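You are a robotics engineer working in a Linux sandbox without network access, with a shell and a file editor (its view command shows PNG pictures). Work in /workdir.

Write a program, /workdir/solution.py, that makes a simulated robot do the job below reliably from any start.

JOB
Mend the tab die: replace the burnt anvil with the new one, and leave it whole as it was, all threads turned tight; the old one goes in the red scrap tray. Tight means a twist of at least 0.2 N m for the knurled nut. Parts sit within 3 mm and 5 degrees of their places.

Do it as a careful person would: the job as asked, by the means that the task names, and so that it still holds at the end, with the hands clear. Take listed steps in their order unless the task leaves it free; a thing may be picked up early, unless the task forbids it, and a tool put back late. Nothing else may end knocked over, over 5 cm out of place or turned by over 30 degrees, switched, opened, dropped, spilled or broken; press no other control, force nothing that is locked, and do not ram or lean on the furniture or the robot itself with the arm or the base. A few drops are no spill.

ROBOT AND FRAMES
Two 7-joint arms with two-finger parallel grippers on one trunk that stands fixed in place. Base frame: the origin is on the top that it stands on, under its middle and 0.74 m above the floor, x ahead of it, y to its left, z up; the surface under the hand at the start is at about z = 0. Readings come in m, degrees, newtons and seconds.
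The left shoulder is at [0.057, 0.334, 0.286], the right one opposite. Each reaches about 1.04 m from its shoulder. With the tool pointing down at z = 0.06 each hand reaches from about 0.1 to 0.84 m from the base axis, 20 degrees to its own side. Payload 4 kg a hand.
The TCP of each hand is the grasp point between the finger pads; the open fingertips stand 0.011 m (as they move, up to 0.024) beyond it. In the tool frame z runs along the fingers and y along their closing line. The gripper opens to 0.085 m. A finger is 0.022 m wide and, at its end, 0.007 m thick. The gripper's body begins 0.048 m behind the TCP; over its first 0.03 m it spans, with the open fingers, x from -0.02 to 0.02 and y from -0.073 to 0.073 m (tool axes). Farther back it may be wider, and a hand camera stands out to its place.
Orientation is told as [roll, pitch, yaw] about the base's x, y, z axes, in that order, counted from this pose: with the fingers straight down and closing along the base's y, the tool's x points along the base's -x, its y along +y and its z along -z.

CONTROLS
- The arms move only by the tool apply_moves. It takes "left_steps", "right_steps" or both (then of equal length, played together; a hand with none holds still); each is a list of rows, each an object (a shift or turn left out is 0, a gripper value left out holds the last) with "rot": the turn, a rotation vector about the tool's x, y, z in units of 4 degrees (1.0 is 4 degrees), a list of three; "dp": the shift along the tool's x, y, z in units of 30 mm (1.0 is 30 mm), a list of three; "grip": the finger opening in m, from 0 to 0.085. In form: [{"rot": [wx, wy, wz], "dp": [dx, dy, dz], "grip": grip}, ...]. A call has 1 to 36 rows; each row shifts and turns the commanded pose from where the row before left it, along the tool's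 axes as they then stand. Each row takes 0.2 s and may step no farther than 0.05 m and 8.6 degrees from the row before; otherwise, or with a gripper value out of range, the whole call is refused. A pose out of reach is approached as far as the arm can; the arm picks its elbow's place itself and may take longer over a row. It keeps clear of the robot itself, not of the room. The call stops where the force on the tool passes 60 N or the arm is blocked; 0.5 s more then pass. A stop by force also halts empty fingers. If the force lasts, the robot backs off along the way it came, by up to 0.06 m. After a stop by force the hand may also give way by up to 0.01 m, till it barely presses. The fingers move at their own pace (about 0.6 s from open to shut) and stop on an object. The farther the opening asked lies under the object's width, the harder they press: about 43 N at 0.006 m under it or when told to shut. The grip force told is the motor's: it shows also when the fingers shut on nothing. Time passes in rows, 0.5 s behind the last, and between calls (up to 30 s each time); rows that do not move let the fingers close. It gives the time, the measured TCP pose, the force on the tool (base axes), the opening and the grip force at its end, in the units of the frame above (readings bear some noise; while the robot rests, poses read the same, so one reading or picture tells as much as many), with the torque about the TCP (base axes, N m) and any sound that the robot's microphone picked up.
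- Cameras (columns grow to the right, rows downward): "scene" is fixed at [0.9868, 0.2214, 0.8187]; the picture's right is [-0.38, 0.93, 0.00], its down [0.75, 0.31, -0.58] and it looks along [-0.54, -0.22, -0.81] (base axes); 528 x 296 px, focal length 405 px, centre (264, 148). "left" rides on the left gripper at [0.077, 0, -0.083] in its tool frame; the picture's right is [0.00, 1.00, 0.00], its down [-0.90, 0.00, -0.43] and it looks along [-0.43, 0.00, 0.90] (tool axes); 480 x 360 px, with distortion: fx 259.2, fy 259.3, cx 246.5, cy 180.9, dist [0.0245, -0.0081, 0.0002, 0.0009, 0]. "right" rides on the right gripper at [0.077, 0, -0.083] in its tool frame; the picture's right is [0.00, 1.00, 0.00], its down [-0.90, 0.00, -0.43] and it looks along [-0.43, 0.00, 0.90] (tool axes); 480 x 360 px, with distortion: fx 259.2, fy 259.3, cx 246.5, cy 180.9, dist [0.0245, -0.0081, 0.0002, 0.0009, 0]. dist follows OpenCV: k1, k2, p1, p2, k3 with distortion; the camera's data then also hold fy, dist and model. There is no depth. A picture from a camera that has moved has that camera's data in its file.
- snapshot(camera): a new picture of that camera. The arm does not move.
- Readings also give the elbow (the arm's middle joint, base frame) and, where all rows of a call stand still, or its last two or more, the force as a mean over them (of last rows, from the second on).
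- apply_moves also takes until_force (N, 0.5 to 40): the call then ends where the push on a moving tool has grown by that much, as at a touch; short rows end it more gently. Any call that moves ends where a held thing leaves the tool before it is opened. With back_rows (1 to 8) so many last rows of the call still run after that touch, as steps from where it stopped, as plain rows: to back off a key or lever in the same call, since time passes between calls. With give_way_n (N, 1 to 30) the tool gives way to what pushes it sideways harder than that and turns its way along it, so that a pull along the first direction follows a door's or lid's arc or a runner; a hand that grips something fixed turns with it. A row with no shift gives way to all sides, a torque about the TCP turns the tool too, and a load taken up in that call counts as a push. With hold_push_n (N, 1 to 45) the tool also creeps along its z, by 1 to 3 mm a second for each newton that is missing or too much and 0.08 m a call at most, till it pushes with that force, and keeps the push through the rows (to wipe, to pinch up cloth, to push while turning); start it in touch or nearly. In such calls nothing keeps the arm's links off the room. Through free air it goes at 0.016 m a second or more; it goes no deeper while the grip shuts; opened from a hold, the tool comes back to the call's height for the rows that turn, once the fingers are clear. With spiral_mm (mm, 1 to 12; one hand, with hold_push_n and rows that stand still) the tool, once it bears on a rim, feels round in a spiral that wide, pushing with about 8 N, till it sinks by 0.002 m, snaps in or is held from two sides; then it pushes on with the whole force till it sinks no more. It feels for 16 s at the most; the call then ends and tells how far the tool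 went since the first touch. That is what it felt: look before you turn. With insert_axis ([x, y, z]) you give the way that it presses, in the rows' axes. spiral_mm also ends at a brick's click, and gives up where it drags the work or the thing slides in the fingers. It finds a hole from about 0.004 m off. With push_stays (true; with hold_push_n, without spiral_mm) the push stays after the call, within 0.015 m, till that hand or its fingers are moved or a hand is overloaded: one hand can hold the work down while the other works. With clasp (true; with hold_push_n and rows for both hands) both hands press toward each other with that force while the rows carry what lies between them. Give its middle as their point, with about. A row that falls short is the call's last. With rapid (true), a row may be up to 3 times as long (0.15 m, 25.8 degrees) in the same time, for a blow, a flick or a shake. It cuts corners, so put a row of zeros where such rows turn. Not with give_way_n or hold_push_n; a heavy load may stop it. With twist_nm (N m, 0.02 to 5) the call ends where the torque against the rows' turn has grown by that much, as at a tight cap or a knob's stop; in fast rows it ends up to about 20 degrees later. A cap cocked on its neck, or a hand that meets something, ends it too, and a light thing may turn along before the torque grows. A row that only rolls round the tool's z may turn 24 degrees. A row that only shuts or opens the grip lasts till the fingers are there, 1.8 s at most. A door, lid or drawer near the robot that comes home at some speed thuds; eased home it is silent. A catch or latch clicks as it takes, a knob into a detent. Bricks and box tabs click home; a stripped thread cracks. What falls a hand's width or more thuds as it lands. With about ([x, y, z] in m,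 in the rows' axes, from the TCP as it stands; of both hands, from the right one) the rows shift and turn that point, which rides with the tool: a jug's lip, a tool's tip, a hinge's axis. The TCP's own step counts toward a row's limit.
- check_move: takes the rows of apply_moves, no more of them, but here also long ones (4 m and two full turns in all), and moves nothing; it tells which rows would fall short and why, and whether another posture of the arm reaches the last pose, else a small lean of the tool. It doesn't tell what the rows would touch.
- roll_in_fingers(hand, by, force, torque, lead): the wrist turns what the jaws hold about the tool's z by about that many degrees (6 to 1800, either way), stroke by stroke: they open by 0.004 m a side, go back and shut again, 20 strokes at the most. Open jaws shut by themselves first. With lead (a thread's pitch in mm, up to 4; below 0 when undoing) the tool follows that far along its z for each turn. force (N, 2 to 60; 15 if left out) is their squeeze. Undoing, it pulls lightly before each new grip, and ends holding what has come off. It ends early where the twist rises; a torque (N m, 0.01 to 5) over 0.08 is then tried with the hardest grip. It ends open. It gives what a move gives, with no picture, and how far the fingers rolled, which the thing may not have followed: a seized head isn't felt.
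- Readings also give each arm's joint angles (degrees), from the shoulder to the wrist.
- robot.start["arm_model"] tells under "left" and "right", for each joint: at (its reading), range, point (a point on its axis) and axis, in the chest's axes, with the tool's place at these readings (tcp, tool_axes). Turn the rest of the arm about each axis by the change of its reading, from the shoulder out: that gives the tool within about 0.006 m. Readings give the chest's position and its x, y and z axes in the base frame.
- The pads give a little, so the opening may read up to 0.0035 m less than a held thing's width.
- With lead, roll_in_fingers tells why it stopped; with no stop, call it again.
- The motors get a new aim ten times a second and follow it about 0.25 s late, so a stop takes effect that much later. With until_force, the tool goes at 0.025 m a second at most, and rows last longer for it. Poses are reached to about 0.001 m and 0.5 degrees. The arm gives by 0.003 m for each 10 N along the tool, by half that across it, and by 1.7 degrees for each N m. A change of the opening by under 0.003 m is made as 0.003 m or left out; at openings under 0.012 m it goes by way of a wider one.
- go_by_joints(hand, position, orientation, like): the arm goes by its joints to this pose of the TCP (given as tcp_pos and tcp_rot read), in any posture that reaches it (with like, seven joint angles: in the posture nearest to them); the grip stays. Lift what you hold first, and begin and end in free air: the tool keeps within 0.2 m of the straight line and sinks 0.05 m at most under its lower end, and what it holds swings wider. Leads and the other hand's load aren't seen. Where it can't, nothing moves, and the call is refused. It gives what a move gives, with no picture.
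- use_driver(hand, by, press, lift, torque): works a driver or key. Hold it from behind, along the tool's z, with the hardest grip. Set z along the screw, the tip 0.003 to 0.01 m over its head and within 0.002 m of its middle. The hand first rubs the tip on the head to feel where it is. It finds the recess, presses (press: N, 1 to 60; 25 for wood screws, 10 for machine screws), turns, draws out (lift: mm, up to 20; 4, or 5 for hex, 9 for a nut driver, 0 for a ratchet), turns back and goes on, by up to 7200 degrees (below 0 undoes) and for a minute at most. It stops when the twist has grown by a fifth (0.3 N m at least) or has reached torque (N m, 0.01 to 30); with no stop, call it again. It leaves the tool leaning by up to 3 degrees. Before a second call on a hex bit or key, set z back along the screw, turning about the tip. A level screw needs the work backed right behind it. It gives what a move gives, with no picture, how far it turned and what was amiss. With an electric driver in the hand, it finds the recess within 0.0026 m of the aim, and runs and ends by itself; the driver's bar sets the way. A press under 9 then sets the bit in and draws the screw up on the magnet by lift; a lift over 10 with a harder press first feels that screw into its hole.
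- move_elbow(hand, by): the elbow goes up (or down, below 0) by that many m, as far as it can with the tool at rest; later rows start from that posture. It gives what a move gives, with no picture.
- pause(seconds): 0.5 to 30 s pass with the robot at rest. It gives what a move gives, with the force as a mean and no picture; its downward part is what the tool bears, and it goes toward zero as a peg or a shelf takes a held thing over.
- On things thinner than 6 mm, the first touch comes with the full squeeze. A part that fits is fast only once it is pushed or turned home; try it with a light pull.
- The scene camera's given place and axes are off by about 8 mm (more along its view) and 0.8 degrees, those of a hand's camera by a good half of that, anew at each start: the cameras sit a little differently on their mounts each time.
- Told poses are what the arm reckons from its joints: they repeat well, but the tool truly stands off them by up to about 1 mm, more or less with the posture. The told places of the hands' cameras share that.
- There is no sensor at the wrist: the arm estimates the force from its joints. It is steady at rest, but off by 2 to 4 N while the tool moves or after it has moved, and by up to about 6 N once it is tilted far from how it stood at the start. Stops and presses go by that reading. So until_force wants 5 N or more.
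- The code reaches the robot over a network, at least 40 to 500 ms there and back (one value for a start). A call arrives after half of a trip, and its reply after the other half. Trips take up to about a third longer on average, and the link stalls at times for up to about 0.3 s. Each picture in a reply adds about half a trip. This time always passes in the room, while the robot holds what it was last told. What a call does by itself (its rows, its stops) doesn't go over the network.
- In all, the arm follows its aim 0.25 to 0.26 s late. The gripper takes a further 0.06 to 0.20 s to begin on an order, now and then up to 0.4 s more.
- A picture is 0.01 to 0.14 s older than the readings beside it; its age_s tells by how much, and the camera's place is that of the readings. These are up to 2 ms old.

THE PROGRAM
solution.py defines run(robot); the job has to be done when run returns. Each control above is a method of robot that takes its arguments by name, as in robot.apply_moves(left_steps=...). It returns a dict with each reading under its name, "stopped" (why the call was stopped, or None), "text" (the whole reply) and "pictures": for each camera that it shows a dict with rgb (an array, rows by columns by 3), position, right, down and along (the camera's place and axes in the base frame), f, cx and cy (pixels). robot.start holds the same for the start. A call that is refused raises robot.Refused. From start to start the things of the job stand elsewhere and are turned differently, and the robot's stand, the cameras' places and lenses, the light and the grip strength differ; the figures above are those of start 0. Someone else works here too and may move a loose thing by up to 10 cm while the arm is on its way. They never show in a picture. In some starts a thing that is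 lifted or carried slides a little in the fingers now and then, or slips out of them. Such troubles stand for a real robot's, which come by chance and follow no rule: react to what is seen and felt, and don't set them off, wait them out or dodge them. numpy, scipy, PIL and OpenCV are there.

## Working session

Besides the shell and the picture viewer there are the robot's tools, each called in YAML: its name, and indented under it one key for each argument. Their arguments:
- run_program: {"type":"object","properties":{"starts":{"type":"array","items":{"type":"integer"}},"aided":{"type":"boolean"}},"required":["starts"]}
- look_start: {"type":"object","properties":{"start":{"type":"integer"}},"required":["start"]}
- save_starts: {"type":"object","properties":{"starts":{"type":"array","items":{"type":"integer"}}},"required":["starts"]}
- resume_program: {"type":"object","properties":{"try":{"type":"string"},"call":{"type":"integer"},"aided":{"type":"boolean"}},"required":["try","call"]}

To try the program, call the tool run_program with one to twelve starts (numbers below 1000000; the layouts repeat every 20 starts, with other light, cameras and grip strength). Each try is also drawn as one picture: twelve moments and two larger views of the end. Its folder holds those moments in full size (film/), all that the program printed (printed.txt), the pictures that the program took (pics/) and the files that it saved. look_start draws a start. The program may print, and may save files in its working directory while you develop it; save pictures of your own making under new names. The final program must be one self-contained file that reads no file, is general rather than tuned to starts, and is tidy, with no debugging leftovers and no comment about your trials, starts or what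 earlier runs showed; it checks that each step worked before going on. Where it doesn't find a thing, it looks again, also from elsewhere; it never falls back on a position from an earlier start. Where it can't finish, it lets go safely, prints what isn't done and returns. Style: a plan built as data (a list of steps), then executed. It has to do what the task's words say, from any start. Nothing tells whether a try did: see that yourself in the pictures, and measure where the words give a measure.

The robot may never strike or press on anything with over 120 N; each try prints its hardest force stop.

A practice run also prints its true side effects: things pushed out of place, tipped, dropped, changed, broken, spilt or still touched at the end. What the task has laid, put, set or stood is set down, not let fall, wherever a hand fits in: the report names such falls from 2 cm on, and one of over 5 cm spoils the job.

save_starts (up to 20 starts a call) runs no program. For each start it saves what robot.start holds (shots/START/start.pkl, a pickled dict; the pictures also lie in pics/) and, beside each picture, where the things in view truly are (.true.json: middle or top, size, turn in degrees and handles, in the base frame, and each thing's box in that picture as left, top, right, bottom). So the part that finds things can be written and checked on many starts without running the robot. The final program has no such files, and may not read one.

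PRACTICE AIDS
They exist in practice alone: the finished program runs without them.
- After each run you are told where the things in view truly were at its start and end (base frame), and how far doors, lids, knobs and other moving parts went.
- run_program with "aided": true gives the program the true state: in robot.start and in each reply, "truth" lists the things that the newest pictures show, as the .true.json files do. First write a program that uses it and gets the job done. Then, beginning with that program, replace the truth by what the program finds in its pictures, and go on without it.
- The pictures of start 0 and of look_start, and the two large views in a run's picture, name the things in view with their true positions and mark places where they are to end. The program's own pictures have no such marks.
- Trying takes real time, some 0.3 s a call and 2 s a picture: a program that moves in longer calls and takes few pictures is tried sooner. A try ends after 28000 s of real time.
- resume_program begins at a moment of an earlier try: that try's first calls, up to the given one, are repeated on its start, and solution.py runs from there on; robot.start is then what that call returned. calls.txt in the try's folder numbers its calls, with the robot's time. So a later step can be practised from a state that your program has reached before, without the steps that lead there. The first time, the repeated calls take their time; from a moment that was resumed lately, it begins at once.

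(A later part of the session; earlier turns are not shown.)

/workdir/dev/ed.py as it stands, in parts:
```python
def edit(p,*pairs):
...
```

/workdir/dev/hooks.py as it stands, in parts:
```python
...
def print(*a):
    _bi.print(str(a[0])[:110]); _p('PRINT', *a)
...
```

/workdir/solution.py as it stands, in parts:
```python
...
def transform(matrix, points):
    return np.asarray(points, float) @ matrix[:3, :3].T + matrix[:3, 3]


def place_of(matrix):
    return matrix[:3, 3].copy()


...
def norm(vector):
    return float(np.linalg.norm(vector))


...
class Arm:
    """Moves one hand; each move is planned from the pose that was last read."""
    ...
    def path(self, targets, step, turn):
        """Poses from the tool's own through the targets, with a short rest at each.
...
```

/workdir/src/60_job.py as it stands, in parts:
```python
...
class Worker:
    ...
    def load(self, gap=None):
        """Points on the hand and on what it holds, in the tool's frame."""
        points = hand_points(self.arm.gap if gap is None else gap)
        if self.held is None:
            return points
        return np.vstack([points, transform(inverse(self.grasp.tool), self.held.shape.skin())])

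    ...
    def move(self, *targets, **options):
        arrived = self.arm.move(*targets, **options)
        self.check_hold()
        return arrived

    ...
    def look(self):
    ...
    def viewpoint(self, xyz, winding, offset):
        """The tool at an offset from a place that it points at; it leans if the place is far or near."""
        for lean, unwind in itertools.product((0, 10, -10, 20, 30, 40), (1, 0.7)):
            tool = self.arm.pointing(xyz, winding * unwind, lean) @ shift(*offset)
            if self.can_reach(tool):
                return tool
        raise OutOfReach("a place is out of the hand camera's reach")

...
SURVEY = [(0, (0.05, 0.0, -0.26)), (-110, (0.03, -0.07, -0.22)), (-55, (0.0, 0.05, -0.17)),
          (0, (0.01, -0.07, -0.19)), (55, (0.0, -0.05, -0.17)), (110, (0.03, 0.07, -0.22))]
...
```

```bash
cd /workdir && cat src/55_grasps.py src/70_plan.py
```

```text
# ---------------------------------------------------------------------------
# Ways to hold a part
# ---------------------------------------------------------------------------

PITCHES = (0, 18, -18, 30, -30, 36, -36, 54, -54, 60, -60)


@dataclasses.dataclass
class Grasp:
    tool: np.ndarray        # the tool's pose in the part's frame
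    width: float
    slack: float = 0.016    # by how much the open fingers stand wider

    @property
    def opening(self):
        return self.width + self.slack


def handles(part):
    """The grasps with which a part goes into the die and out of it."""
    turns = range(0, 360, 15) if part is NUT else (180, 0)
    return [Grasp(part.handle(turn), part.width * MM) for turn in turns]


def closing_lines(where):
    """The ways in which the fingers may close on a part: along its axes, and along their level parts."""
    for axis in np.vstack([where[:3, :3].T, -where[:3, :3].T]):
        if abs(axis[2]) < 0.85:
            yield unit(axis * [1, 1, 0])
        if 0.15 < abs(axis[2]) < 0.72:
            yield axis


def free_grasps(part, where):
    """Grasps of a part whichever way it lies, as (merit, grasp), in groups that turn the tool alike.

    The fingers close on two patches that face each other.
    """
    skin, middle = transform(where, part.shape.skin(1.5 * MM)), transform(where, part.shape.middle)
    skin = skin[::1 + len(skin) // 3000]
    for line, pitch in itertools.product(closing_lines(where), PITCHES):
        frame = hand_pose(middle, math.degrees(math.atan2(-line[0], line[1])))
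        frame = frame @ spin(x=-math.degrees(math.asin(line[2]))) @ spin(y=pitch)
        points, group = transform(inverse(frame), skin), []
        for across, depth in itertools.product(np.arange(-36, 37, 3) * MM, np.arange(-18, 13, 1.5) * MM):
            held = points[(np.abs(points[:, 0] - across) < 10 * MM) & (points[:, 2] < depth - MM)]
            if len(held) < 8:
                continue
            low, high = held[:, 1].min(), held[:, 1].max()
            patches = held[held[:, 1] < low + MM], held[held[:, 1] > high - MM]
            contact = [patch.mean(0)[[0, 2]] for patch in patches]
            if not 0.007 < high - low < 0.066 or norm(contact[0] - contact[1]) > 0.45 * (high - low):
                continue
            bite = min(min(np.ptp(patch[:, [0, 2]], axis=0).min() for patch in patches), 0.008)
            merit = bite / 0.008 - abs(pitch) / 200 - norm(np.mean(contact, 0)) / 0.05 - abs(across) / 0.1
            tool = frame @ shift(across, (low + high) / 2, depth - tip_length(high - low))
            if min(depth - z for _, z in contact) > 2.5 * MM:
                group.append((merit, Grasp(inverse(where) @ tool, high - low)))
        yield sorted(group, key=lambda item: -item[0])


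def stance_for(part, grasp):
    """The best stance in which a part so held can be put on the table, and how much is then left to do."""
    fingers = transform(grasp.tool, np.vstack([finger_shape(round(gap / MM)).corners
                                               for gap in (grasp.width, grasp.opening)]))
    tipping = spin(x=part.tipping), spin(x=-part.tipping)
    ranks = (UPRIGHT, 0), (tipping, 0.9), (ON_END, 1.5), (ON_SIDE, 2), (UPSIDE_DOWN, 3)
    for stance, rest in ((stance, rest) for stances, rest in ranks for stance in stances):
        up = stance[2, :3]
        if -grasp.tool[:3, 2] @ up > 0.45 and (fingers @ up).min() > (part.shape.corners @ up).min() + 1.5 * MM:
            return stance, rest
    return None, None


PLAN = [
    ("find the die", Job.survey),
    ("find the new anvil", Job.find, NEW),
    ("find the scrap tray", Job.find, TRAY),
    ("take off the stop bar", Job.take_off, BAR),
    ("take off the upper shoe", Job.take_off, SHOE),
    ("undo the knurled nut", Job.take_off, NUT),
    ("take off the keeper plate", Job.take_off, KEEPER),
    ("tell the burnt anvil from the sound one", Job.tell_anvils_apart),
    ("put the burnt anvil in the scrap tray", Job.scrap, BURNT),
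    ("set the new anvil in its pocket", Job.refit, NEW),
    ("see that the sound anvil is still in its pocket", Job.refit, SOUND),
    ("put back the keeper plate", Job.refit, KEEPER),
    ("turn the knurled nut tight", Job.screw_on, NUT),
    ("put back the upper shoe", Job.refit, SHOE),
    ("press the stop bar home", Job.snap_on, BAR),
    ("see that the burnt anvil is still in the tray", Job.scrap, BURNT),
    ("take the hand clear", Job.stand_clear),
]
ATTEMPTS = 7


def attempt(job, title, action, *arguments):
    """Carry out one step, again after any trouble; True once it has worked."""
    for count in range(ATTEMPTS):
        try:
            if count:
                job.recover()
            action(job, *arguments)
            return True
        except (Trouble, job.robot.Refused) as trouble:
            print(f"{title}: {trouble}")
    return False


def run(robot):
    job = Job(robot)
    for index, step in enumerate(PLAN):
        if not attempt(job, *step):
            attempt(job, "let go", Job.let_go)
            print("Not done: " + "; ".join(title for title, *_ in PLAN[index:]) + ".")
            return
    print("The die is mended.")
```

```bash
cd /workdir && sed -n 1,300p src/60_job.py
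```

```text
# ---------------------------------------------------------------------------
# Moving about over the bench, and looking
# ---------------------------------------------------------------------------

class Worker:
    def __init__(self, robot):
        self.robot = robot
        self.arm = self.bench = self.die = self.mount = self.table_tint = None
        self.held = self.grasp = self.first_grasp = None
        self.views, self.seats, self.out_of_reach = [], {}, []
        self.used_places = collections.defaultdict(list)

    def held_pose(self, tool=None):
        return (self.arm.tool if tool is None else tool) @ inverse(self.grasp.tool)

    def load(self, gap=None):
        """Points on the hand and on what it holds, in the tool's frame."""
        points = hand_points(self.arm.gap if gap is None else gap)
        if self.held is None:
            return points
        return np.vstack([points, transform(inverse(self.grasp.tool), self.held.shape.skin())])

    def check_hold(self):
        if self.held and ("left the tool" in self.arm.stop or self.arm.gap < self.grasp.width - 4.5 * MM):
            part, where, self.held = self.held, self.held_pose(), None
            if norm((where - self.seats[part])[:2, 3]) < 0.004:
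                self.bench.suppose(part, lifted(where, (self.seats[part] - where)[2, 3]))
            else:
                self.bench.let_fall(part, where)
            raise Trouble(f"the {part.name} slipped out of the fingers")

    def move(self, *targets, **options):
        arrived = self.arm.move(*targets, **options)
        self.check_hold()
        return arrived

    def rise(self, height):
        return self.move(lifted(self.arm.tool, height), step=0.008)

    def hover(self, target, gap=None, margin=0.02):
        """Go over everything to the target, or as near above it as leaves the margin.

        A held part is taken round tall things, so that it is never higher than need be.
        """
        arm, relief = self.arm, self.bench.relief()
        points = np.vstack([self.load(), self.load(gap)])

        def needed(tool):
            return tool[2, 3] - self.bench.headroom(relief, transform(tool, points))

        def level(way):
            return max(map(needed, arm.path(way, 0.008, 5))) + max(margin, 0.012)

        def cost(way):
            return level(way) + 0.1 * sum(norm((b - a)[:2, 3]) for a, b in zip([arm.tool] + way, way))

        end = lifted(target, max(0, needed(target) + margin - target[2, 3]))
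        detours = [shift(*0.1 * side) @ tool for tool in (arm.tool, end) for side in circle(12) if self.held]
        way = min([[end]] + [[tool, end] for tool in detours if self.can_reach(tool)], key=cost)
        height = level(way)
        route = [lifted(tool, max(0, height - tool[2, 3])) for tool in [arm.tool] + way
                 if tool[2, 3] < height - MM or any(tool is detour for detour in detours)] + [end]
        if not self.move(*route, step=0.025 if self.held else 0.04, grip=gap):
            if arm.stop:
                raise Trouble(f"the hand did not get there ({arm.stop})")
            if not arm.twisted:
                self.out_of_reach.append(target)
            raise OutOfReach("the hand did not get there")

    def feel_down(self, target, beyond, force):
        """Go down to the target and on by `beyond`, until a touch. Gives the height left over it."""
        self.move(drawn_back(target, self.arm.tool[2, 3] - target[2, 3]), step=0.01)
        self.move(drawn_back(target, -beyond), step=0.002, until_force=force)
        return self.arm.tool[2, 3] - target[2, 3]

    def can_reach(self, tool):
        return (self.arm.reaches(tool) and self.arm.reaches(lifted(tool, 0.04))
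                and not any(same_pose(BASE, tool, other, 0.03, 8) for other in self.out_of_reach))

    def fits(self, tool, gap, hills, margin=0.003):
        """Whether the open hand can come down to this pose."""
        points = transform(tool, hand_points(gap))
        return (self.can_reach(tool) and points[:, 2].min() > MM and self.bench.headroom(hills, points) > 0
                and self.bench.open_along(place_of(drawn_back(tool, 1) - tool), points[points[:, 2] < 0.16], margin))

    def look(self):
        picture = self.robot.snapshot(camera=self.arm.side)["pictures"][self.arm.side]
        view = View(picture, self.arm.gap, self.mount, self.table_tint)
        if apart(view.tool, self.arm.tool)[0] < 3 * MM:
            self.arm.tool = view.tool
        if self.mount is not None:
            self.bench.note(view)
        self.views = self.views[-7:] + [view]
        return view

    def viewpoint(self, xyz, winding, offset):
        """The tool at an offset from a place that it points at; it leans if the place is far or near."""
        for lean, unwind in itertools.product((0, 10, -10, 20, 30, 40), (1, 0.7)):
            tool = self.arm.pointing(xyz, winding * unwind, lean) @ shift(*offset)
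            if self.can_reach(tool):
                return tool
        raise OutOfReach("a place is out of the hand camera's reach")

    def look_at(self, xyz, winding=0.0, distance=0.12):
        if self.arm.twisted and self.held is None:
            self.arm.settle()
        self.hover(self.viewpoint(xyz, winding, (0.1 * distance - 0.012, 0, -distance)), None if self.held else WIDE)
        return self.look()

    def in_view(self, view, *without):
        """The things that can hide or be mistaken for others in a view."""
        held = [(self.held, self.held_pose(view.tool))] if self.held and self.held not in without else []
        return self.bench.others(*without) + held


# ---------------------------------------------------------------------------
# Finding things
# ---------------------------------------------------------------------------

SURVEY = [(0, (0.05, 0.0, -0.26)), (-110, (0.03, -0.07, -0.22)), (-55, (0.0, 0.05, -0.17)),
          (0, (0.01, -0.07, -0.19)), (55, (0.0, -0.05, -0.17)), (110, (0.03, 0.07, -0.22))]


class Finder(Worker):
    def survey(self):
        """Find the die, bring the nearer hand over it, and measure it from all sides."""
        pictures = self.robot.start["pictures"] if self.arm is None else {}
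        score, die = 0, None
        for camera in ("scene", "left", "right"):
            picture = pictures.get(camera) or self.robot.snapshot(camera=camera)["pictures"][camera]
            score, die = max((score, die), spot_die(View(picture)), key=lambda found: found[0])
            if score > 0.55:
                break
        if self.arm is None:
            middle = place_of(die) if score > 0.35 else np.array([0.5, 0.01, 0.0])
            self.arm, spare = sorted((Arm(self.robot, side) for side in ("left", "right")),
                                     key=lambda arm: norm(arm.shoulder - middle))
            spare.settle(0.26, 0, 0.47, 60)
            self.arm.settle()
        die = self.sweep_for_die(die if score > 0.35 else None)
        views = [self.look() for winding, offset in SURVEY if self.move(self.viewpoint(place_of(die), winding, offset))]
        if len(views) < 4:
            raise Trouble("the die cannot be seen from enough sides")
        self.die, mount, support = calibrate(views, die)
        if support < 0.5:
            raise Trouble("the pictures do not agree on where the die is")
        self.views, self.mount, self.table_tint = views, mount, views[0].table_tint
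        self.bench = Bench(place_of(self.die))
        for view in views:
            self.bench.note(view)
        self.seats = dict(whole_die(self.die))
        for part, where in self.seats.items():
            self.bench.put(part, where)
        self.assign_pockets(0)

    def sweep_for_die(self, rough):
        """The die's pose from the hand camera, high over its rough place or else over the whole bench."""
        places = [] if rough is None else [place_of(rough)]
        places += [self.arm.shoulder * [1, 1, 0] + transform(spin(z=-self.arm.sign * bearing), [0.48, 0, 0])
                   for bearing in (0, 30, -30)]
        for place in places:
            if self.move(self.viewpoint(place, 0, (0.04, 0, -0.30)), grip=WIDE):
                score, die = spot_die(self.look())
                if score > 0.45:
                    return die
        raise Trouble("the die is nowhere to be seen")

    def assign_pockets(self, burnt):
        self.seats[BURNT] = self.seats[NEW] = self.die @ shift(*np.multiply(POCKETS[burnt], MM))
        self.seats[SOUND] = self.die @ shift(*np.multiply(POCKETS[1 - burnt], MM))
        for part in (BURNT, SOUND):
            self.bench.put(part, self.seats[part])

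    def tell_anvils_apart(self):
        """The burnt anvil is the one with the dark top."""
        top = np.array(list(itertools.product((-2, 0, 2), (-3, 0, 3), [27.5])))
        for winding in (0, 60, -60):
            view = self.look_at(transform(self.die, [0, 0, 0.05]), winding, 0.1)
            pixels = [view.project(transform(self.die, (top + pocket) * MM)).round().astype(int) for pocket in POCKETS]
            light = [np.median(view.light[v, u]) for u, v in map(np.transpose, pixels)]
            if min(light) < 0.6 * max(light):
                return self.assign_pockets(int(np.argmin(light)))
        raise Trouble("neither anvil looks burnt")

    def find(self, part):
        """Measure where a part is now. If it is not where it was, look about for it."""
        tried = []
        for guess in self.leads(part):
            if len(tried) < 10 and not any(norm((guess - other)[:2]) < 0.02 for other in tried):
                tried.append(guess)
                where = None
                with contextlib.suppress(OutOfReach):
                    where = self.inspect(part, guess)
                if where is not None:
                    self.bench.put(part, where)
                    return where
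        raise Trouble(f"the {part.name} is nowhere to be seen")

    def leads(self, part):
        """Places worth a close look: the last known, then those seen in ever more pictures."""
        middle = place_of(self.die)
        last = self.bench.places.get(part)
        if last is not None:
            yield transform(last, part.shape.middle)
        yield from self.glimpses(part, self.views if last is None else self.views[-3:])
        places = [middle if last is None else place_of(last) * [1, 1, 0], middle]
        places += [transform(self.die, 0.17 * side) for side in circle(6)]
        for place, winding in zip(places, itertools.cycle((0, 90, -90))):
            with contextlib.suppress(OutOfReach):
                self.look_at(place, winding, 0.25)
                yield from self.glimpses(part, self.views[-1:])

    def glimpses(self, part, views):
        """Places within the die's surroundings where the views show something like the part."""
        outskirts = self.bench.outskirts()

        def possible(xy):
            return norm(xy - self.die[:2, 3]) < 0.38 and self.bench.lookup(outskirts, xy[None])[0] < 0.02

        found = [item for view in views for item in sightings(view, part, self.in_view(view, part), possible)[:12]]
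        return [transform(where, part.shape.middle) for score, where in sorted(found, key=lambda item: -item[0])
                if score > 0.25]

    def inspect(self, part, guess):
        """Look closely at a place; gives the part's pose if it is there, whichever way it lies."""
        last = self.bench.places.get(part)
        winding = 0 if last is None or part is NUT else self.arm.winding(last @ part.handle(180))
        winding = winding if abs(winding) < 90 else wrap(winding + 180)
        distance = 0.16 if part is TRAY else 0.12
        views = [self.look_at(guess, winding, distance)]
        others = self.in_view(views[0], part)
        if last is not None and part not in self.bench.doubtful:
            score, where = judge(views, part, last, others, "xyZ")
            if score > 0.6 and same_pose(part, where, last, 2 * MM, 4):
                return where
        if part is not TRAY:
            views += [self.look_at(guess, 0.4 * winding + turn, distance) for turn in (-75, 75)]
        likely = [where for where in (last, self.seats.get(part)) if where is not None]
        return locate(views, part, others, guess, likely)

    def confirm(self, part):
        """Make sure from where the hand is that a part has not been moved; gives its pose as seen."""
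        view, where = self.look(), self.bench.places[part]
        score, seen = judge([view], part, where, self.in_view(view, part), "xyZ", (3, 1.5))
        if score < 0.4 or not same_pose(part, seen, where, 3 * MM, 8):
            self.bench.suppose(part, where)
            raise Trouble(f"the {part.name} is no longer where it was")
        return seen

    def check_grasp(self):
        """Measure how far the held part has slid along the fingers."""
        view, found = self.look(), []
        for slide in np.arange(-3, 13, 3) * MM:
            score, where = judge([view], self.held, self.held_pose(view.tool @ shift(z=slide)),
                                 self.bench.others(), "z", (3, 1.5), view.tool)
            found.append((score - 6 * apart(where, self.held_pose(view.tool))[0], where))
        score, where = max(found, key=lambda item: item[0])
        if score > 0.3:
            self.grasp = dataclasses.replace(self.grasp, tool=inverse(where) @ view.tool)
        return view

    def in_seat(self, part, distance=0.002, angle=4):
        return same_pose(part, self.bench.places[part], self.seats[part], distance, angle)

    def stands_on_table(self, part):
        where = self.bench.places[part]
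        return tilt_of(where) < 2 and where[2, 3] < 0.003


# ---------------------------------------------------------------------------
# Taking things and setting them down
# ---------------------------------------------------------------------------

class Handler(Finder):
    def come_over(self, part, grasp):
        """Bring the open fingers round a part, after a last look at it from just above."""
        where = self.bench.places[part]
        tool = where @ grasp.tool
        top = transform(where, part.shape.corners)[:, 2].max()
        tips = transform(tool, hand_points(grasp.opening))[:, 2].min()
        self.hover(drawn_back(tool, top - tips + 0.008), grasp.opening, margin=0.004)
        seen = self.confirm(part)
        if part is NUT:
            seen = shift(*(place_of(seen) - place_of(where))) @ where
        self.bench.suppose(part, seen)
        if self.feel_down(seen @ grasp.tool, 0, 10) > 2 * MM:
            self.bench.forget(place_of(seen))
            raise Trouble(f"the fingers met something beside the {part.name}")
        return seen

    def take(self, part, grasp):
        where = self.come_over(part, grasp)
        self.arm.grip(0)
        if abs(self.arm.gap - grasp.width) > 3.5 * MM:
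            raise Trouble(f"the fingers did not shut on the {part.name}")
        self.lift(part, dataclasses.replace(grasp, tool=inverse(where) @ self.arm.tool))

    def lift(self, part, grasp):
```

```bash
cd /workdir && sed -n 300,600p src/60_job.py; cat dev/hooks.py; cat dev/ed.py
```

```text
    def lift(self, part, grasp):
        where = self.bench.places.pop(part)
        self.held, self.grasp, self.first_grasp = part, grasp, grasp
        if not self.rise(0.02):
            self.held = None
            self.bench.suppose(part, where)
            raise Trouble(f"the {part.name} does not come free")

    def release(self, where):
        part, self.held = self.held, None
        self.arm.grip(self.grasp.opening)
        self.bench.put(part, where)
        self.move(drawn_back(self.arm.tool, 0.035), step=0.008)

    def seat_for(self, part, grasp, winding):
        """Of a part's equal seats in the die, the one at which the wrist is wound nearest to this."""
        seats = [self.seats[part] @ spin(z=turn) for turn in range(0, 360, part.repeat)]
        return min(seats, key=lambda seat: abs(self.arm.winding(seat @ grasp.tool) - winding))

    def best_handle(self, part):
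        """A handle that the hand can take now and bring to the part's seat, or None."""
        where, hills = self.bench.places[part], self.bench.hills()
        standing = self.stands_on_table(part)
        grasps = [grasp for grasp in handles(part)
                  if self.can_reach(self.seat_for(part, grasp, 0) @ grasp.tool) and self.can_reach(where @ grasp.tool)
                  and (self.in_seat(part, 0.008) or standing and self.fits(where @ grasp.tool, grasp.opening, hills))]
        return min(grasps, key=lambda grasp: abs(self.arm.winding(where @ grasp.tool)), default=None)

    def fetch(self, part):
        """Take a part that was just found by a handle, after shifting it or standing it up if that is needed."""
        for _ in range(6):
            grasp = self.best_handle(part)
            if grasp is not None:
                return self.take(part, grasp)
            self.rearrange(part)
            self.find(part)
        raise Trouble(f"the {part.name} cannot be brought into a good position")

    def rearrange(self, part):
        """Take a part as it lies and put it on the open table, as nearly upright as the hand can."""
        where = self.bench.places[part]
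        groups = [group for group in free_grasps(part, where) if group and self.can_reach(where @ group[0][1].tool)]
        for slack, margin in ((0.016, 0.003), (0.008, 0.0012)):
            choices = [choice for group in groups for choice in self.usable(part, group, slack, margin)]
            for _, grasp in sorted(choices, key=lambda item: -item[0])[:12]:
                goals = (goal for goal in self.table_places(part, grasp)
                         if not any(same_pose(part, goal, other, 0.03, 20) for other in self.used_places[part]))
                for goal in itertools.islice(goals, 3):
                    pick, down = where @ grasp.tool, goal @ grasp.tool
                    if self.arm.can_follow([lifted(pick, 0.05), pick, lifted(pick, 0.1), lifted(down, 0.1), down]):
                        self.take(part, grasp)
                        self.used_places[part].append(goal)
                        return self.set_down(goal)
        raise Trouble(f"the hand finds no way to the {part.name}")

    def usable(self, part, group, slack, margin):
        """Of a group of grasps, the best that has room for each stance it leads to, as (merit, grasp)."""
        where, hills, best = self.bench.places[part], self.bench.hills(), {}
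        for merit, grasp in group:
            grasp = dataclasses.replace(grasp, slack=slack)
            _, rest = stance_for(part, grasp)
            if rest not in (None, *best) and self.fits(where @ grasp.tool, grasp.opening, hills, margin):
                best[rest] = merit - 0.7 * rest, grasp
        return best.values()

    def table_places(self, part, grasp):
        """Poses on the free table for a part so held, the handiest first: it is best turned as in the die.

        Where the part ends upright, there is room to take it by a handle as well.
        """
        (stance, _), hills, middle = stance_for(part, grasp), self.bench.hills(), place_of(self.die)
        options = []
        for yaw in range(0, 360, 45) if stance is not None else ():
            down, upright = (resting(part, self.die @ spin(z=yaw) @ turn, middle) for turn in (stance, spin()))
            holds = [(down @ grasp.tool, grasp.opening)]
            if stance[2, 2] > 0.6:
                holds.append(min(((upright @ handle.tool, handle.opening) for handle in handles(part)),
                                 key=lambda hold: abs(self.arm.winding(hold[0]))))
            options.append((abs(self.arm.winding(holds[0][0])) + 90 * bool(yaw % part.repeat), down, holds))
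        for _, down, holds in sorted(options, key=lambda option: option[0]):
            hands = np.vstack([transform(tool, hand_points(gap)) for tool, gap in holds])
            footprint = np.vstack([transform(down, part.shape.skin(0.01)), hands[hands[:, 2] < 0.03][::10]])
            moves = [shift(*offset) for offset in self.bench.open_places(footprint, part)
                     if 0.33 < norm((middle - self.arm.shoulder)[:2] + offset) < 0.68]
            yield from itertools.islice((move @ down for move in moves[:300] if self.can_be_righted(move @ down)
                                         and all(self.fits(move @ tool, gap, hills) for tool, gap in holds)), 1)

    def can_be_righted(self, where):
        """Whether a part so posed ends upright, or the hand can lean over its top to stand it up.

        Of the two leans, at taking and at setting down, the larger must have the camera on its upper side.
        """
        top = where[:3, 2]
        yaw, axis = math.degrees(math.atan2(top[1], top[0])), np.cross(UP, top)
        return top[2] > 0.6 or any(self.can_reach(hand_pose(place_of(where), yaw + turn, lean * axis))
                                   for turn, lean in ((180, 36), (0, 60)))

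    def park(self):
        goals = (goal for grasp in (self.grasp, self.first_grasp) for goal in self.table_places(self.held, grasp))
        goal = next(goals, None)
        if goal is None:
            raise Trouble(f"there is no room for the {self.held.name}")
        self.set_down(goal)

    def set_down(self, goal):
        """Set the held part down at the goal, if the pictures show the bare table there."""
        outline = transform(goal, self.held.shape.skin()) * [1, 1, 0]
        ground = np.vstack([outline + 0.008 * side for side in circle(4)])

        def ground_is_bare():
            view = self.check_grasp()
            bare = view.share("table", ground, view.cover(view.fingers + [(self.held, self.held_pose(view.tool))], 6))
            return bare is None or bare > 0.7

        self.hover(drawn_back(goal @ self.grasp.tool, 0.025))
        if ground_is_bare():
            left = self.feel_down(goal @ self.grasp.tool, 0.012, 8)
            if left < 2.5 * MM or left < 0.015 and ground_is_bare():
                return self.release(goal)
        self.bench.forget(place_of(goal))
        raise Trouble(f"the place for the {self.held.name} is no longer free")

    def lower_into_seat(self, part, winding=0, proud=0.0):
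        """Lower the held part into its seat, or until it stands `proud` of it; gives the seat."""
        self.hover(self.seat_for(part, self.grasp, winding) @ self.grasp.tool)
        self.check_grasp()
        seat = self.seat_for(part, self.grasp, winding)
        left = self.feel_down(seat @ self.grasp.tool, 0.004, 10)
        if left > proud + 2 * MM or part is NUT:
            self.arm.feel_round()
            self.check_hold()
            self.check_grasp()
            if self.held_pose()[2, 3] - seat[2, 3] > proud + 2.5 * MM:
                self.park()
                self.bench.suppose(part, self.bench.places[part])
                raise Trouble(f"the {part.name} does not go into its seat")
        return seat

    def check_seat(self, part):
        self.bench.suppose(part, self.seats[part])
        self.find(part)
        if not self.in_seat(part):
            raise Trouble(f"the {part.name} does not sit in its place")
        self.bench.put(part, self.seats[part])


# ---------------------------------------------------------------------------
# The steps of the job. Each starts from whatever a failed attempt has left.
# ---------------------------------------------------------------------------

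NUT_PITCH, NUT_STROKE, NUT_TORQUE = 1.0, 230, 0.45
NUT_TRAVEL, BAR_SNAP = 0.0065, 0.005


class Job(Handler):
    def take_off(self, part):
        """Lift a part off the die and stand it on the table."""
        for _ in range(6):
            if self.held is not None:
                self.park()
            self.find(part)
            if self.stands_on_table(part):
                return
            if part is NUT and self.in_seat(NUT, 0.012, 8):
                self.undo_nut()
            elif self.best_handle(part):
                self.take(part, self.best_handle(part))
            else:
                self.rearrange(part)
        raise Trouble(f"the {part.name} does not come to stand on the table")

    def turn_nut(self, angle, end, **options):
        """Turn the nut, a stroke of the wrist at a time, until the robot tells of this end."""
        lowest = self.seats[NUT] @ NUT.handle(0)
        for _ in range(16):
            height = np.clip(self.arm.tool[2, 3] - lowest[2, 3], 0, NUT_TRAVEL + MM)
            self.move(self.arm.pointing(place_of(lowest) + height * UP, angle / 2))
            self.arm.roll(angle, lead=math.copysign(NUT_PITCH, angle), **options)
            if end in self.arm.stop:
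                return
            if self.arm.gap < NUT.width * MM:
                raise Trouble("the nut is not between the fingers")
        raise Trouble("the nut turns without end")

    def undo_nut(self):
        where = self.bench.places[NUT]
        tool = self.arm.pointing(place_of(where @ NUT.handle(0)))
        self.come_over(NUT, Grasp(inverse(where) @ tool, NUT.width * MM))
        self.turn_nut(-NUT_STROKE, "come off", force=30)
        self.lift(NUT, handles(NUT)[0])

    def scrap(self, part):
        """Put a part down in the tray."""
        if self.held is None:
            if self.tray_is_filled():
                self.bench.places.pop(part, None)
                return
            self.find(part)
            self.fetch(part)
        goal = self.tray_place(part)
        self.hover(lifted(goal @ self.grasp.tool, 0.035))
        self.confirm(TRAY)
        if self.feel_down(goal @ self.grasp.tool, 0.008, 8) > 0.014:
            raise Trouble(f"the {part.name} met something on its way down")
        self.confirm(TRAY)
        self.release(goal)
        if not self.tray_is_filled():
            raise Trouble(f"the {part.name} is not to be seen in the tray")

    def tray_place(self, part):
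        """A place on the tray's floor that the hand reaches with as little lean as may be."""
        tray, hills = self.find(TRAY), self.bench.hills()
        inward = unit((self.arm.shoulder - place_of(tray)) * [1, 1, 0])
        for lean, nearer, winding in itertools.product(range(0, 50, 6), (0, 0.01, 0.02), (0, 35, -35, 70, -70)):
            xy = place_of(tray) + nearer * inward
            goal = resting(part, self.held_pose(self.arm.pointing(xy, winding, lean)), xy, 4 * MM)
            if self.fits(goal @ self.grasp.tool, self.grasp.opening, hills, 0.005):
                return goal
        raise Trouble("the tray is out of reach")

    def tray_is_filled(self):
        """Whether something dark lies in the tray."""
        tray, view = self.find(TRAY), self.views[-1]
        inside = view.cover([(TRAY_INSIDE, tray)]) & ~view.cover(view.fingers, 4)
        return (inside & view.colours["dark"]).sum() > 0.12 * view.area([(BURNT, tray)])

    def refit(self, part):
        """Put a part into its seat in the die."""
        if self.held is None:
            self.find(part)
            if self.in_seat(part):
                return
            self.fetch(part)
        self.release(self.lower_into_seat(part))
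        self.check_seat(part)

    def screw_on(self, part):
        """Start the nut on its stud and turn it tight; one left half on is first undone again."""
        if self.held is None:
            self.find(part)
            if self.in_seat(part, 0.012, 8):
                self.undo_nut()
            else:
                self.fetch(part)
        self.lower_into_seat(part, NUT_STROKE / 2, proud=NUT_TRAVEL)
        self.held = None
        self.bench.suppose(part, self.seats[part])
        self.turn_nut(NUT_STROKE, "torque asked", force=20, torque=NUT_TORQUE)
        self.rise(0.035)
        self.check_seat(part)

    def snap_on(self, part):
        """Set the bar on the pillars and press it until it snaps."""
        if self.held is None:
            self.find(part)
            self.fetch(part)
        seat = self.lower_into_seat(part, proud=BAR_SNAP)
        self.move(lifted(seat @ self.grasp.tool, -0.016), step=0.002, until_force=40)
        if "snap" not in self.arm.heard:
            self.arm.press(45)
        self.release(seat)
        self.check_seat(part)

    def stand_clear(self):
        """Draw the hand well back, and see from there that the die is whole."""
        view = self.look_at(place_of(self.die), 0, 0.25)
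        if fit([view], whole_die(self.die), "xy", (3, 1.5))[1] < 0.4:
            raise Trouble("the die does not look whole")

    def recover(self):
        """Get the hand into free air, with what it holds."""
        if self.bench is not None:
            if self.held is None:
                self.arm.grip(min(self.arm.gap + 0.012, WIDE))
            self.rise(0.03)
            if self.held is not None and self.arm.twisted:
                self.arm.settle()

    def let_go(self):
        """Put down what the hand still holds, on a free place or else just where it is."""
        if self.held is not None:
            try:
                self.park()
            except (Trouble, self.robot.Refused):
                if self.held is not None:
                    self.arm.move(lifted(self.arm.tool, -self.arm.tool[2, 3]), step=0.004, until_force=8)
                    self.release(self.held_pose())
        if self.bench is not None:
            self.rise(0.1)


# ---- development hooks (not part of the final program) ----
import pickle as _pk, time as _tm, traceback as _tb, builtins as _bi
_out = open('out.txt', 'w'); _LOG = []; _J = {}
np.set_printoptions(suppress=True, precision=1, linewidth=200)
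def _p(*a):
    _out.write(' '.join(map(str, a)) + '\n'); _out.flush()
def print(*a):
    _bi.print(str(a[0])[:110]); _p('PRINT', *a)
_NAMES = {'upper shoe': 'upper die shoe', 'sound anvil': 'anvil'}
def _terr(part, where):
    for t in _J.get('truth') or []:
        if t['name'] == _NAMES.get(part.name, part.name) and 'centre' in t:
            c = transform(where, (part.shape.corners.min(0) + part.shape.corners.max(0)) / 2)
            return f"err {(c - t['centre']) * 1000} yaw {wrap(2 * (yaw_of(where) - t['yaw'])) / 2:.1f} tilt {tilt_of(where):.1f}/{t['tilt']}"
    return ''
class _Robot:
    def __init__(s, r): s.r = r; s.start = r.start; s.Refused = r.Refused; s.n = 0
    def __getattr__(s, name):
        def call(**kw):
            r = getattr(s.r, name)(**kw); s.n += 1
            job = _J.get('job'); side = job.arm.side if job and job.arm else 'left'
            if name == 'snapshot':
                _J['truth'] = r.get('truth')
                _LOG.append(dict(tag=_J.get('tag'), pic=list(r['pictures'].values())[0], truth=r.get('truth'), gap=job.arm.gap if job.arm else None,
                                 held=job.held and (job.held.name, job.grasp.tool, job.grasp.width), places={p.name: w for p, w in job.bench.places.items()} if job.bench else {}, mount=job.mount, tint=job.table_tint))
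                _p(f'  #{s.n} picture {len(_LOG) - 1}')
            elif name == 'check_move': _p(f'  #{s.n} check', r['text'][:150])
            else:
                opts = {k: v for k, v in kw.items() if 'steps' not in k and k != 'hand'}
                ex = [l for l in r['text'].split('\n') if any(w in l for w in ('heard', 'reach', 'rolled', 'spiral', 'sank', 'felt', 'touch'))]
                _p(f'  #{s.n} {name[:5]}', opts or '', np.array(r[side + '_tcp_pos']) * 1000, np.array(r[side + '_tcp_rot']), 'F', np.array(r[side + '_wrist_force']), 'gap', r[side + '_finger_gap'], 'J', *[round(r[side + '_joint angles'][j]) for j in (1, 4, 5, 6)], (r['stopped'] or '')[:90], *ex, *([r['text'][:700].replace('\n', ' | ')] if 'spiral_mm' in kw else []))
            return r
        return call
_judge = judge
def judge(views, part, where, others, axes, *a, **k):
    s, w = _judge(views, part, where, others, axes, *a, **k)
    if axes != 'z' and (s > 0.5 or len(views) == 1): _p(f'    judge {part.name} {axes} n={len(views)} {s:.2f} moved {apart(w, where)[0] * 1000:.1f} {apart(w, where)[1]:.1f}', _terr(part, w))
    return s, w
_cg = Job.check_grasp
def _check_grasp(self):
    g = self.grasp; v = _cg(self); d = inverse(self.grasp.tool) @ g.tool
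    _p('    GRASP', self.held.name, 'slide', place_of(d) * 1000, turn_of(d), _terr(self.held, v.tool @ inverse(self.grasp.tool)))
    return v
Job.check_grasp = _check_grasp
_fd = Job.feel_down
def _feel(self, *a):
    r = _fd(self, *a); _p(f'    FEEL left {r * 1000:.1f}'); return r
Job.feel_down = _feel
_att = attempt
def attempt(job, title, *a):
    _J['job'] = job; _J['tag'] = title; _p('STEP', title, f'cpu {_tm.process_time():.0f}')
    return _att(job, title, *a)
_run = run
def run(robot):
    try: _run(_Robot(robot))
    except Exception as e: _p(_tb.format_exc()); _bi.print('CRASH', repr(e)[:150])
    finally:
        job = _J['job']; _pk.dump(_LOG, open('log.pkl', 'wb'))
        if job.bench: cv2.imwrite('relief.png', np.clip(np.sqrt(job.bench.relief()) * 480, 0, 255).astype(np.uint8)[::-1])
def edit(p,*pairs):
    p='/workdir/'+p; s=open(p).read()
    for a,b in pairs:
        if isinstance(a,tuple):
            i=s.index(a[0]); j=s.index(a[1],i); s=s[:i]+b+s[j:]
        else:
            assert a in s, a
            s=s.replace(a,b)
    open(p,'w').write(s)
```

```bash
cd /workdir && ls shots | tr '\n' ' '; ls runs | tail -12; python - <<'E'
import json,glob
for s in range(20):
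    fs=glob.glob(f'shots/{s}/pics/*scene*.true.json')
    t=json.load(open(fs[0]))
    t=t if isinstance(t,list) else t.get('things',t)
    out=[]
    for th in t:
        if any(k in th['name'] for k in ('knurled','stop bar','tray','new anvil')):
            out.append((th['name'][:8],[round(x,3) for x in th.get('centre',th.get('top'))[:2]],th.get('yaw')))
    print(s,out)
E
```

```text
0 1 10 11 12 13 14 15 16 17 18 19 2 3 4 5 6 7 8 9 026_start17
027_start13
028_start8
029_start18
030_start1020
030_start1022
030_start1025
030_start1027
030_start1029
030_start1031
030_start1033
030_start1036
0 [('new anvi', [0.423, -0.079], -96.0), ('knurled ', [0.5, 0.058], -180.0), ('stop bar', [0.5, 0.007], 180.0), ('red scra', [0.715, -0.03], -177.0), ('scrap tr', [0.715, -0.03], -177.0)]
1 [('new anvi', [0.587, 0.003], 86.0), ('knurled ', [0.5, 0.108], -180.0), ('stop bar', [0.5, 0.057], 180.0), ('red scra', [0.715, 0.02], -177.0)]
2 [('new anvi', [0.48, 0.451], -115.0), ('knurled ', [0.419, 0.359], -135.0), ('stop bar', [0.455, 0.323], -135.0), ('red scra', [0.633, 0.449], -132.0)]
3 [('new anvi', [0.474, -0.117], 171.0), ('knurled ', [0.55, 0.108], -180.0), ('stop bar', [0.55, 0.057], 180.0), ('red scra', [0.765, 0.02], -177.0)]
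4 [('new anvi', [0.42, -0.092], 163.0), ('knurled ', [0.5, 0.058], -180.0), ('stop bar', [0.5, 0.007], 180.0), ('red scra', [0.715, -0.03], -177.0), ('scrap tr', [0.715, -0.03], -177.0)]
5 [('new anvi', [0.435, 0.042], -172.0), ('knurled ', [0.6, 0.108], -180.0), ('stop bar', [0.6, 0.057], 180.0), ('red scra', [0.575, -0.053], 161.0), ('scrap tr', [0.575, -0.053], 161.0)]
6 [('new anvi', [0.503, -0.114], 77.0), ('knurled ', [0.5, 0.058], -180.0), ('stop bar', [0.5, 0.007], 180.0), ('red scra', [0.715, -0.03], -177.0), ('scrap tr', [0.715, -0.03], -177.0)]
7 [('new anvi', [0.537, 0.209], -6.0), ('knurled ', [0.6, 0.108], -180.0), ('stop bar', [0.6, 0.057], 180.0), ('red scra', [0.815, 0.02], -177.0)]
8 [('new anvi', [0.468, 0.262], -96.0), ('knurled ', [0.348, 0.288], -135.0), ('stop bar', [0.384, 0.252], -135.0), ('red scra', [0.562, 0.378], -132.0), ('scrap tr', [0.562, 0.378], -132.0)]
9 [('new anvi', [0.418, 0.131], 145.0), ('knurled ', [0.313, 0.253], -135.0), ('stop bar', [0.349, 0.217], -135.0), ('red scra', [0.527, 0.343], -132.0), ('scrap tr', [0.527, 0.343], -132.0)]
10 [('new anvi', [0.713, 0.061], -27.0), ('knurled ', [0.6, 0.058], -180.0), ('stop bar', [0.6, 0.007], 180.0), ('red scra', [0.815, -0.03], -177.0)]
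11 [('new anvi', [0.569, 0.234], -105.0), ('knurled ', [0.6, 0.108], -180.0), ('stop bar', [0.6, 0.057], 180.0), ('red scra', [0.815, 0.02], -177.0)]
12 [('new anvi', [0.413, -0.051], -46.0), ('knurled ', [0.5, 0.058], -180.0), ('stop bar', [0.5, 0.007], 180.0), ('red scra', [0.537, -0.079], -170.0), ('scrap tr', [0.537, -0.079], -170.0)]
13 [('new anvi', [0.519, 0.304], 6.0), ('knurled ', [0.454, 0.394], -135.0), ('stop bar', [0.49, 0.358], -135.0), ('red scra', [0.668, 0.484], -132.0), ('scrap tr', [0.668, 0.484], -132.0)]
14 [('new anvi', [0.43, 0.149], -94.0), ('knurled ', [0.55, 0.058], -180.0), ('stop bar', [0.55, 0.007], 180.0), ('red scra', [0.765, -0.03], -177.0), ('scrap tr', [0.765, -0.03], -177.0)]
15 [('new anvi', [0.573, -0.071], -10.0), ('knurled ', [0.6, 0.058], -180.0), ('stop bar', [0.6, 0.007], 180.0), ('red scra', [0.815, -0.03], -177.0)]
16 [('new anvi', [0.45, -0.146], -9.0), ('knurled ', [0.55, 0.058], -180.0), ('stop bar', [0.55, 0.007], 180.0), ('red scra', [0.765, -0.03], -177.0)]
17 [('new anvi', [0.428, -0.167], -157.0), ('knurled ', [0.5, 0.058], -180.0), ('stop bar', [0.5, 0.007], 180.0), ('red scra', [0.501, 0.134], 165.0), ('scrap tr', [0.501, 0.134], 165.0)]
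18 [('new anvi', [0.598, -0.016], 39.0), ('knurled ', [0.55, 0.108], -180.0), ('stop bar', [0.55, 0.057], 180.0), ('red scra', [0.765, 0.02], -177.0), ('scrap tr', [0.765, 0.02], -177.0)]
19 [('new anvi', [0.464, 0.024], -138.0), ('knurled ', [0.6, 0.058], -180.0), ('stop bar', [0.6, 0.007], 180.0), ('red scra', [0.604, 0.151], -40.0), ('scrap tr', [0.604, 0.151], -40.0)]
```

```bash
cd /workdir && cp -r src /tmp/src_v5 && python - <<'E'
import sys; sys.path.insert(0,'dev')
from ed import edit
edit('src/60_job.py',
 ('''        """Find the die, bring the nearer hand over it, and measure it from all sides."""''',
  '''        """Find the die, bring the hand on its nut's side over it, and measure it from all sides."""'''),
 ('''            middle = place_of(die) if score > 0.35 else np.array([0.5, 0.01, 0.0])
            self.arm, spare = sorted((Arm(self.robot, side) for side in ("left", "right")),
                                     key=lambda arm: norm(arm.shoulder - middle))
''','''            arms = [Arm(self.robot, side) for side in ("left", "right")]
            if score > 0.35:
                arms.sort(key=lambda arm: norm(arm.shoulder - transform(die, [0, 0.1, 0])))
            self.arm, spare = arms
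'''),
 ('''        views = [self.look() for winding, offset in SURVEY if self.move(self.viewpoint(place_of(die), winding, offset))]
''','''        views = [self.look() for winding, offset in SURVEY
                 if self.move(self.viewpoint(place_of(die), winding, offset))]
'''))
E
./build.sh hooks; awk 'length>120{print FILENAME": "FNR": "length}' src/*.py; python -m pyflakes src/../solution.py 2>&1 | head
```

```text
1773 solution.py
src/30_vision.py: 293: 121
python3.13: No module named pyflakes
```

run_program:
  starts: [1049,1042,1048,1053]

```text
start 1049: the program ran to its end; ended at 793 s after 262 calls; force stops 0; side effects: none; picture: runs/031_start1049/film.png
truly, at the start (base frame, m): anvil middle [0.344, 0.237, 0.038], turned -135.0 degrees; new anvil middle [0.418, 0.131, 0.014], turned 145.0 degrees; keeper plate middle [0.325, 0.241, 0.044], turned -135.0 degrees; upper die shoe middle [0.344, 0.221, 0.073], turned -135.0 degrees; knurled nut middle [0.313, 0.253, 0.055], turned -135.0 degrees; stop bar middle [0.349, 0.217, 0.096], turned -135.0 degrees; burnt anvil middle [0.328, 0.222, 0.038], turned -135.0 degrees; red scrap tray top [0.527, 0.343, 0.004], turned -132.0 degrees; die leaflet middle [0.529, -0.07, 0.133], turned -143.0 degrees; anvil holder middle [0.293, 0.06, 0.005], turned -135.0 degrees; scrap tray middle [0.527, 0.343, 0.015], turned -132.0 degrees; yellow plug middle [0.659, 0.58, 0.007], turned 135.0 degrees; black plug middle [0.681, 0.532, 0.007], turned 135.0 degrees; red plug middle [0.714, 0.494, 0.007], turned 135.0 degrees; blue plug middle [0.76, 0.47, 0.007], turned 135.0 degrees
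truly, at the end (base frame, m): keeper plate middle [0.324, 0.241, 0.044], turned -135.0 degrees; upper die shoe middle [0.345, 0.221, 0.073], turned -135.0 degrees; knurled nut middle [0.313, 0.253, 0.055], turned 30.0 degrees; stop bar middle [0.349, 0.217, 0.096], turned -135.0 degrees; burnt anvil middle [0.527, 0.338, 0.018], turned -179.0 degrees; red scrap tray top [0.527, 0.343, 0.004], turned -132.0 degrees; anvil holder middle [0.293, 0.06, 0.005], turned -135.0 degrees; scrap tray middle [0.527, 0.343, 0.015], turned -132.0 degrees; die leaflet middle [0.529, -0.07, 0.133], turned -143.0 degrees
The die is mended.

start 1042: the program ran to its end; ended at 827 s after 270 calls; force stops 0; side effects: none; picture: runs/031_start1042/film.png
truly, at the start (base frame, m): anvil middle [0.45, 0.343, 0.038], turned -135.0 degrees; new anvil middle [0.48, 0.451, 0.014], turned -115.0 degrees; keeper plate middle [0.431, 0.347, 0.044], turned -135.0 degrees; upper die shoe middle [0.45, 0.327, 0.073], turned -135.0 degrees; knurled nut middle [0.419, 0.359, 0.055], turned -135.0 degrees; stop bar middle [0.455, 0.323, 0.096], turned -135.0 degrees; burnt anvil middle [0.434, 0.328, 0.038], turned -135.0 degrees; red scrap tray top [0.633, 0.449, 0.004], turned -132.0 degrees; anvil holder middle [0.4, 0.166, 0.005], turned -135.0 degrees; die leaflet middle [0.691, 0.107, 0.133], turned -150.0 degrees
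truly, at the end (base frame, m): keeper plate middle [0.431, 0.347, 0.044], turned -135.0 degrees; upper die shoe middle [0.451, 0.327, 0.073], turned -135.0 degrees; knurled nut middle [0.419, 0.359, 0.055], turned 1.0 degrees; stop bar middle [0.455, 0.323, 0.096], turned -135.0 degrees; burnt anvil middle [0.63, 0.445, 0.018], turned -169.0 degrees; red scrap tray top [0.633, 0.449, 0.004], turned -132.0 degrees; anvil holder middle [0.4, 0.166, 0.005], turned -135.0 degrees; scrap tray middle [0.633, 0.449, 0.015], turned -132.0 degrees; die leaflet middle [0.691, 0.107, 0.133], turned -150.0 degrees
put back the upper shoe: the upper shoe is no longer where it was
The die is mended.

start 1048: the program ran to its end; ended at 990 s after 329 calls; force stops 0; side effects: none; picture: runs/031_start1048/film.png
truly, at the start (base frame, m): anvil middle [0.379, 0.273, 0.038], turned -135.0 degrees; new anvil middle [0.468, 0.262, 0.014], turned -96.0 degrees; keeper plate middle [0.36, 0.276, 0.044], turned -135.0 degrees; upper die shoe middle [0.38, 0.257, 0.073], turned -135.0 degrees; knurled nut middle [0.348, 0.288, 0.055], turned -135.0 degrees; stop bar middle [0.384, 0.252, 0.096], turned -135.0 degrees; burnt anvil middle [0.364, 0.257, 0.038], turned -135.0 degrees; red scrap tray top [0.562, 0.378, 0.004], turned -132.0 degrees; die leaflet middle [0.582, -0.001, 0.133], turned -119.0 degrees; anvil holder middle [0.329, 0.095, 0.005], turned -135.0 degrees; scrap tray middle [0.562, 0.378, 0.015], turned -132.0 degrees
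truly, at the end (base frame, m): keeper plate middle [0.361, 0.276, 0.044], turned -135.0 degrees; upper die shoe middle [0.38, 0.256, 0.073], turned -135.0 degrees; knurled nut middle [0.348, 0.288, 0.055], turned -16.0 degrees; stop bar middle [0.384, 0.252, 0.096], turned -135.0 degrees; burnt anvil middle [0.565, 0.377, 0.018], turned -175.0 degrees; red scrap tray top [0.562, 0.378, 0.004], turned -132.0 degrees; anvil holder middle [0.329, 0.095, 0.005], turned -135.0 degrees; scrap tray middle [0.562, 0.378, 0.015], turned -132.0 degrees; die leaflet middle [0.582, -0.001, 0.133], turned -119.0 degrees
take off the upper shoe: the upper shoe slipped out of the fingers
set the new anvil in its pocket: the new anvil slipped out of the fingers
The die is mended.

start 1053: the program ran to its end; ended at 765 s after 260 calls; force stops 0; side effects: none; picture: runs/031_start1053/film.png
truly, at the start (base frame, m): anvil middle [0.485, 0.379, 0.038], turned -135.0 degrees; new anvil middle [0.519, 0.304, 0.014], turned 6.0 degrees; keeper plate middle [0.466, 0.382, 0.044], turned -135.0 degrees; upper die shoe middle [0.486, 0.363, 0.073], turned -135.0 degrees; knurled nut middle [0.454, 0.394, 0.055], turned -135.0 degrees; stop bar middle [0.49, 0.358, 0.096], turned -135.0 degrees; burnt anvil middle [0.47, 0.364, 0.038], turned -135.0 degrees; red scrap tray top [0.668, 0.484, 0.004], turned -132.0 degrees; anvil holder middle [0.435, 0.201, 0.005], turned -135.0 degrees
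truly, at the end (base frame, m): keeper plate middle [0.467, 0.383, 0.044], turned -135.0 degrees; upper die shoe middle [0.486, 0.362, 0.073], turned -135.0 degrees; knurled nut middle [0.454, 0.394, 0.055], turned -39.0 degrees; stop bar middle [0.49, 0.358, 0.096], turned -135.0 degrees; burnt anvil middle [0.667, 0.483, 0.018], turned -166.0 degrees; red scrap tray top [0.668, 0.484, 0.004], turned -132.0 degrees; anvil holder middle [0.435, 0.201, 0.005], turned -135.0 degrees; scrap tray middle [0.668, 0.484, 0.015], turned -132.0 degrees; die leaflet middle [0.753, 0.211, 0.133], turned -142.0 degrees
The die is mended.
```

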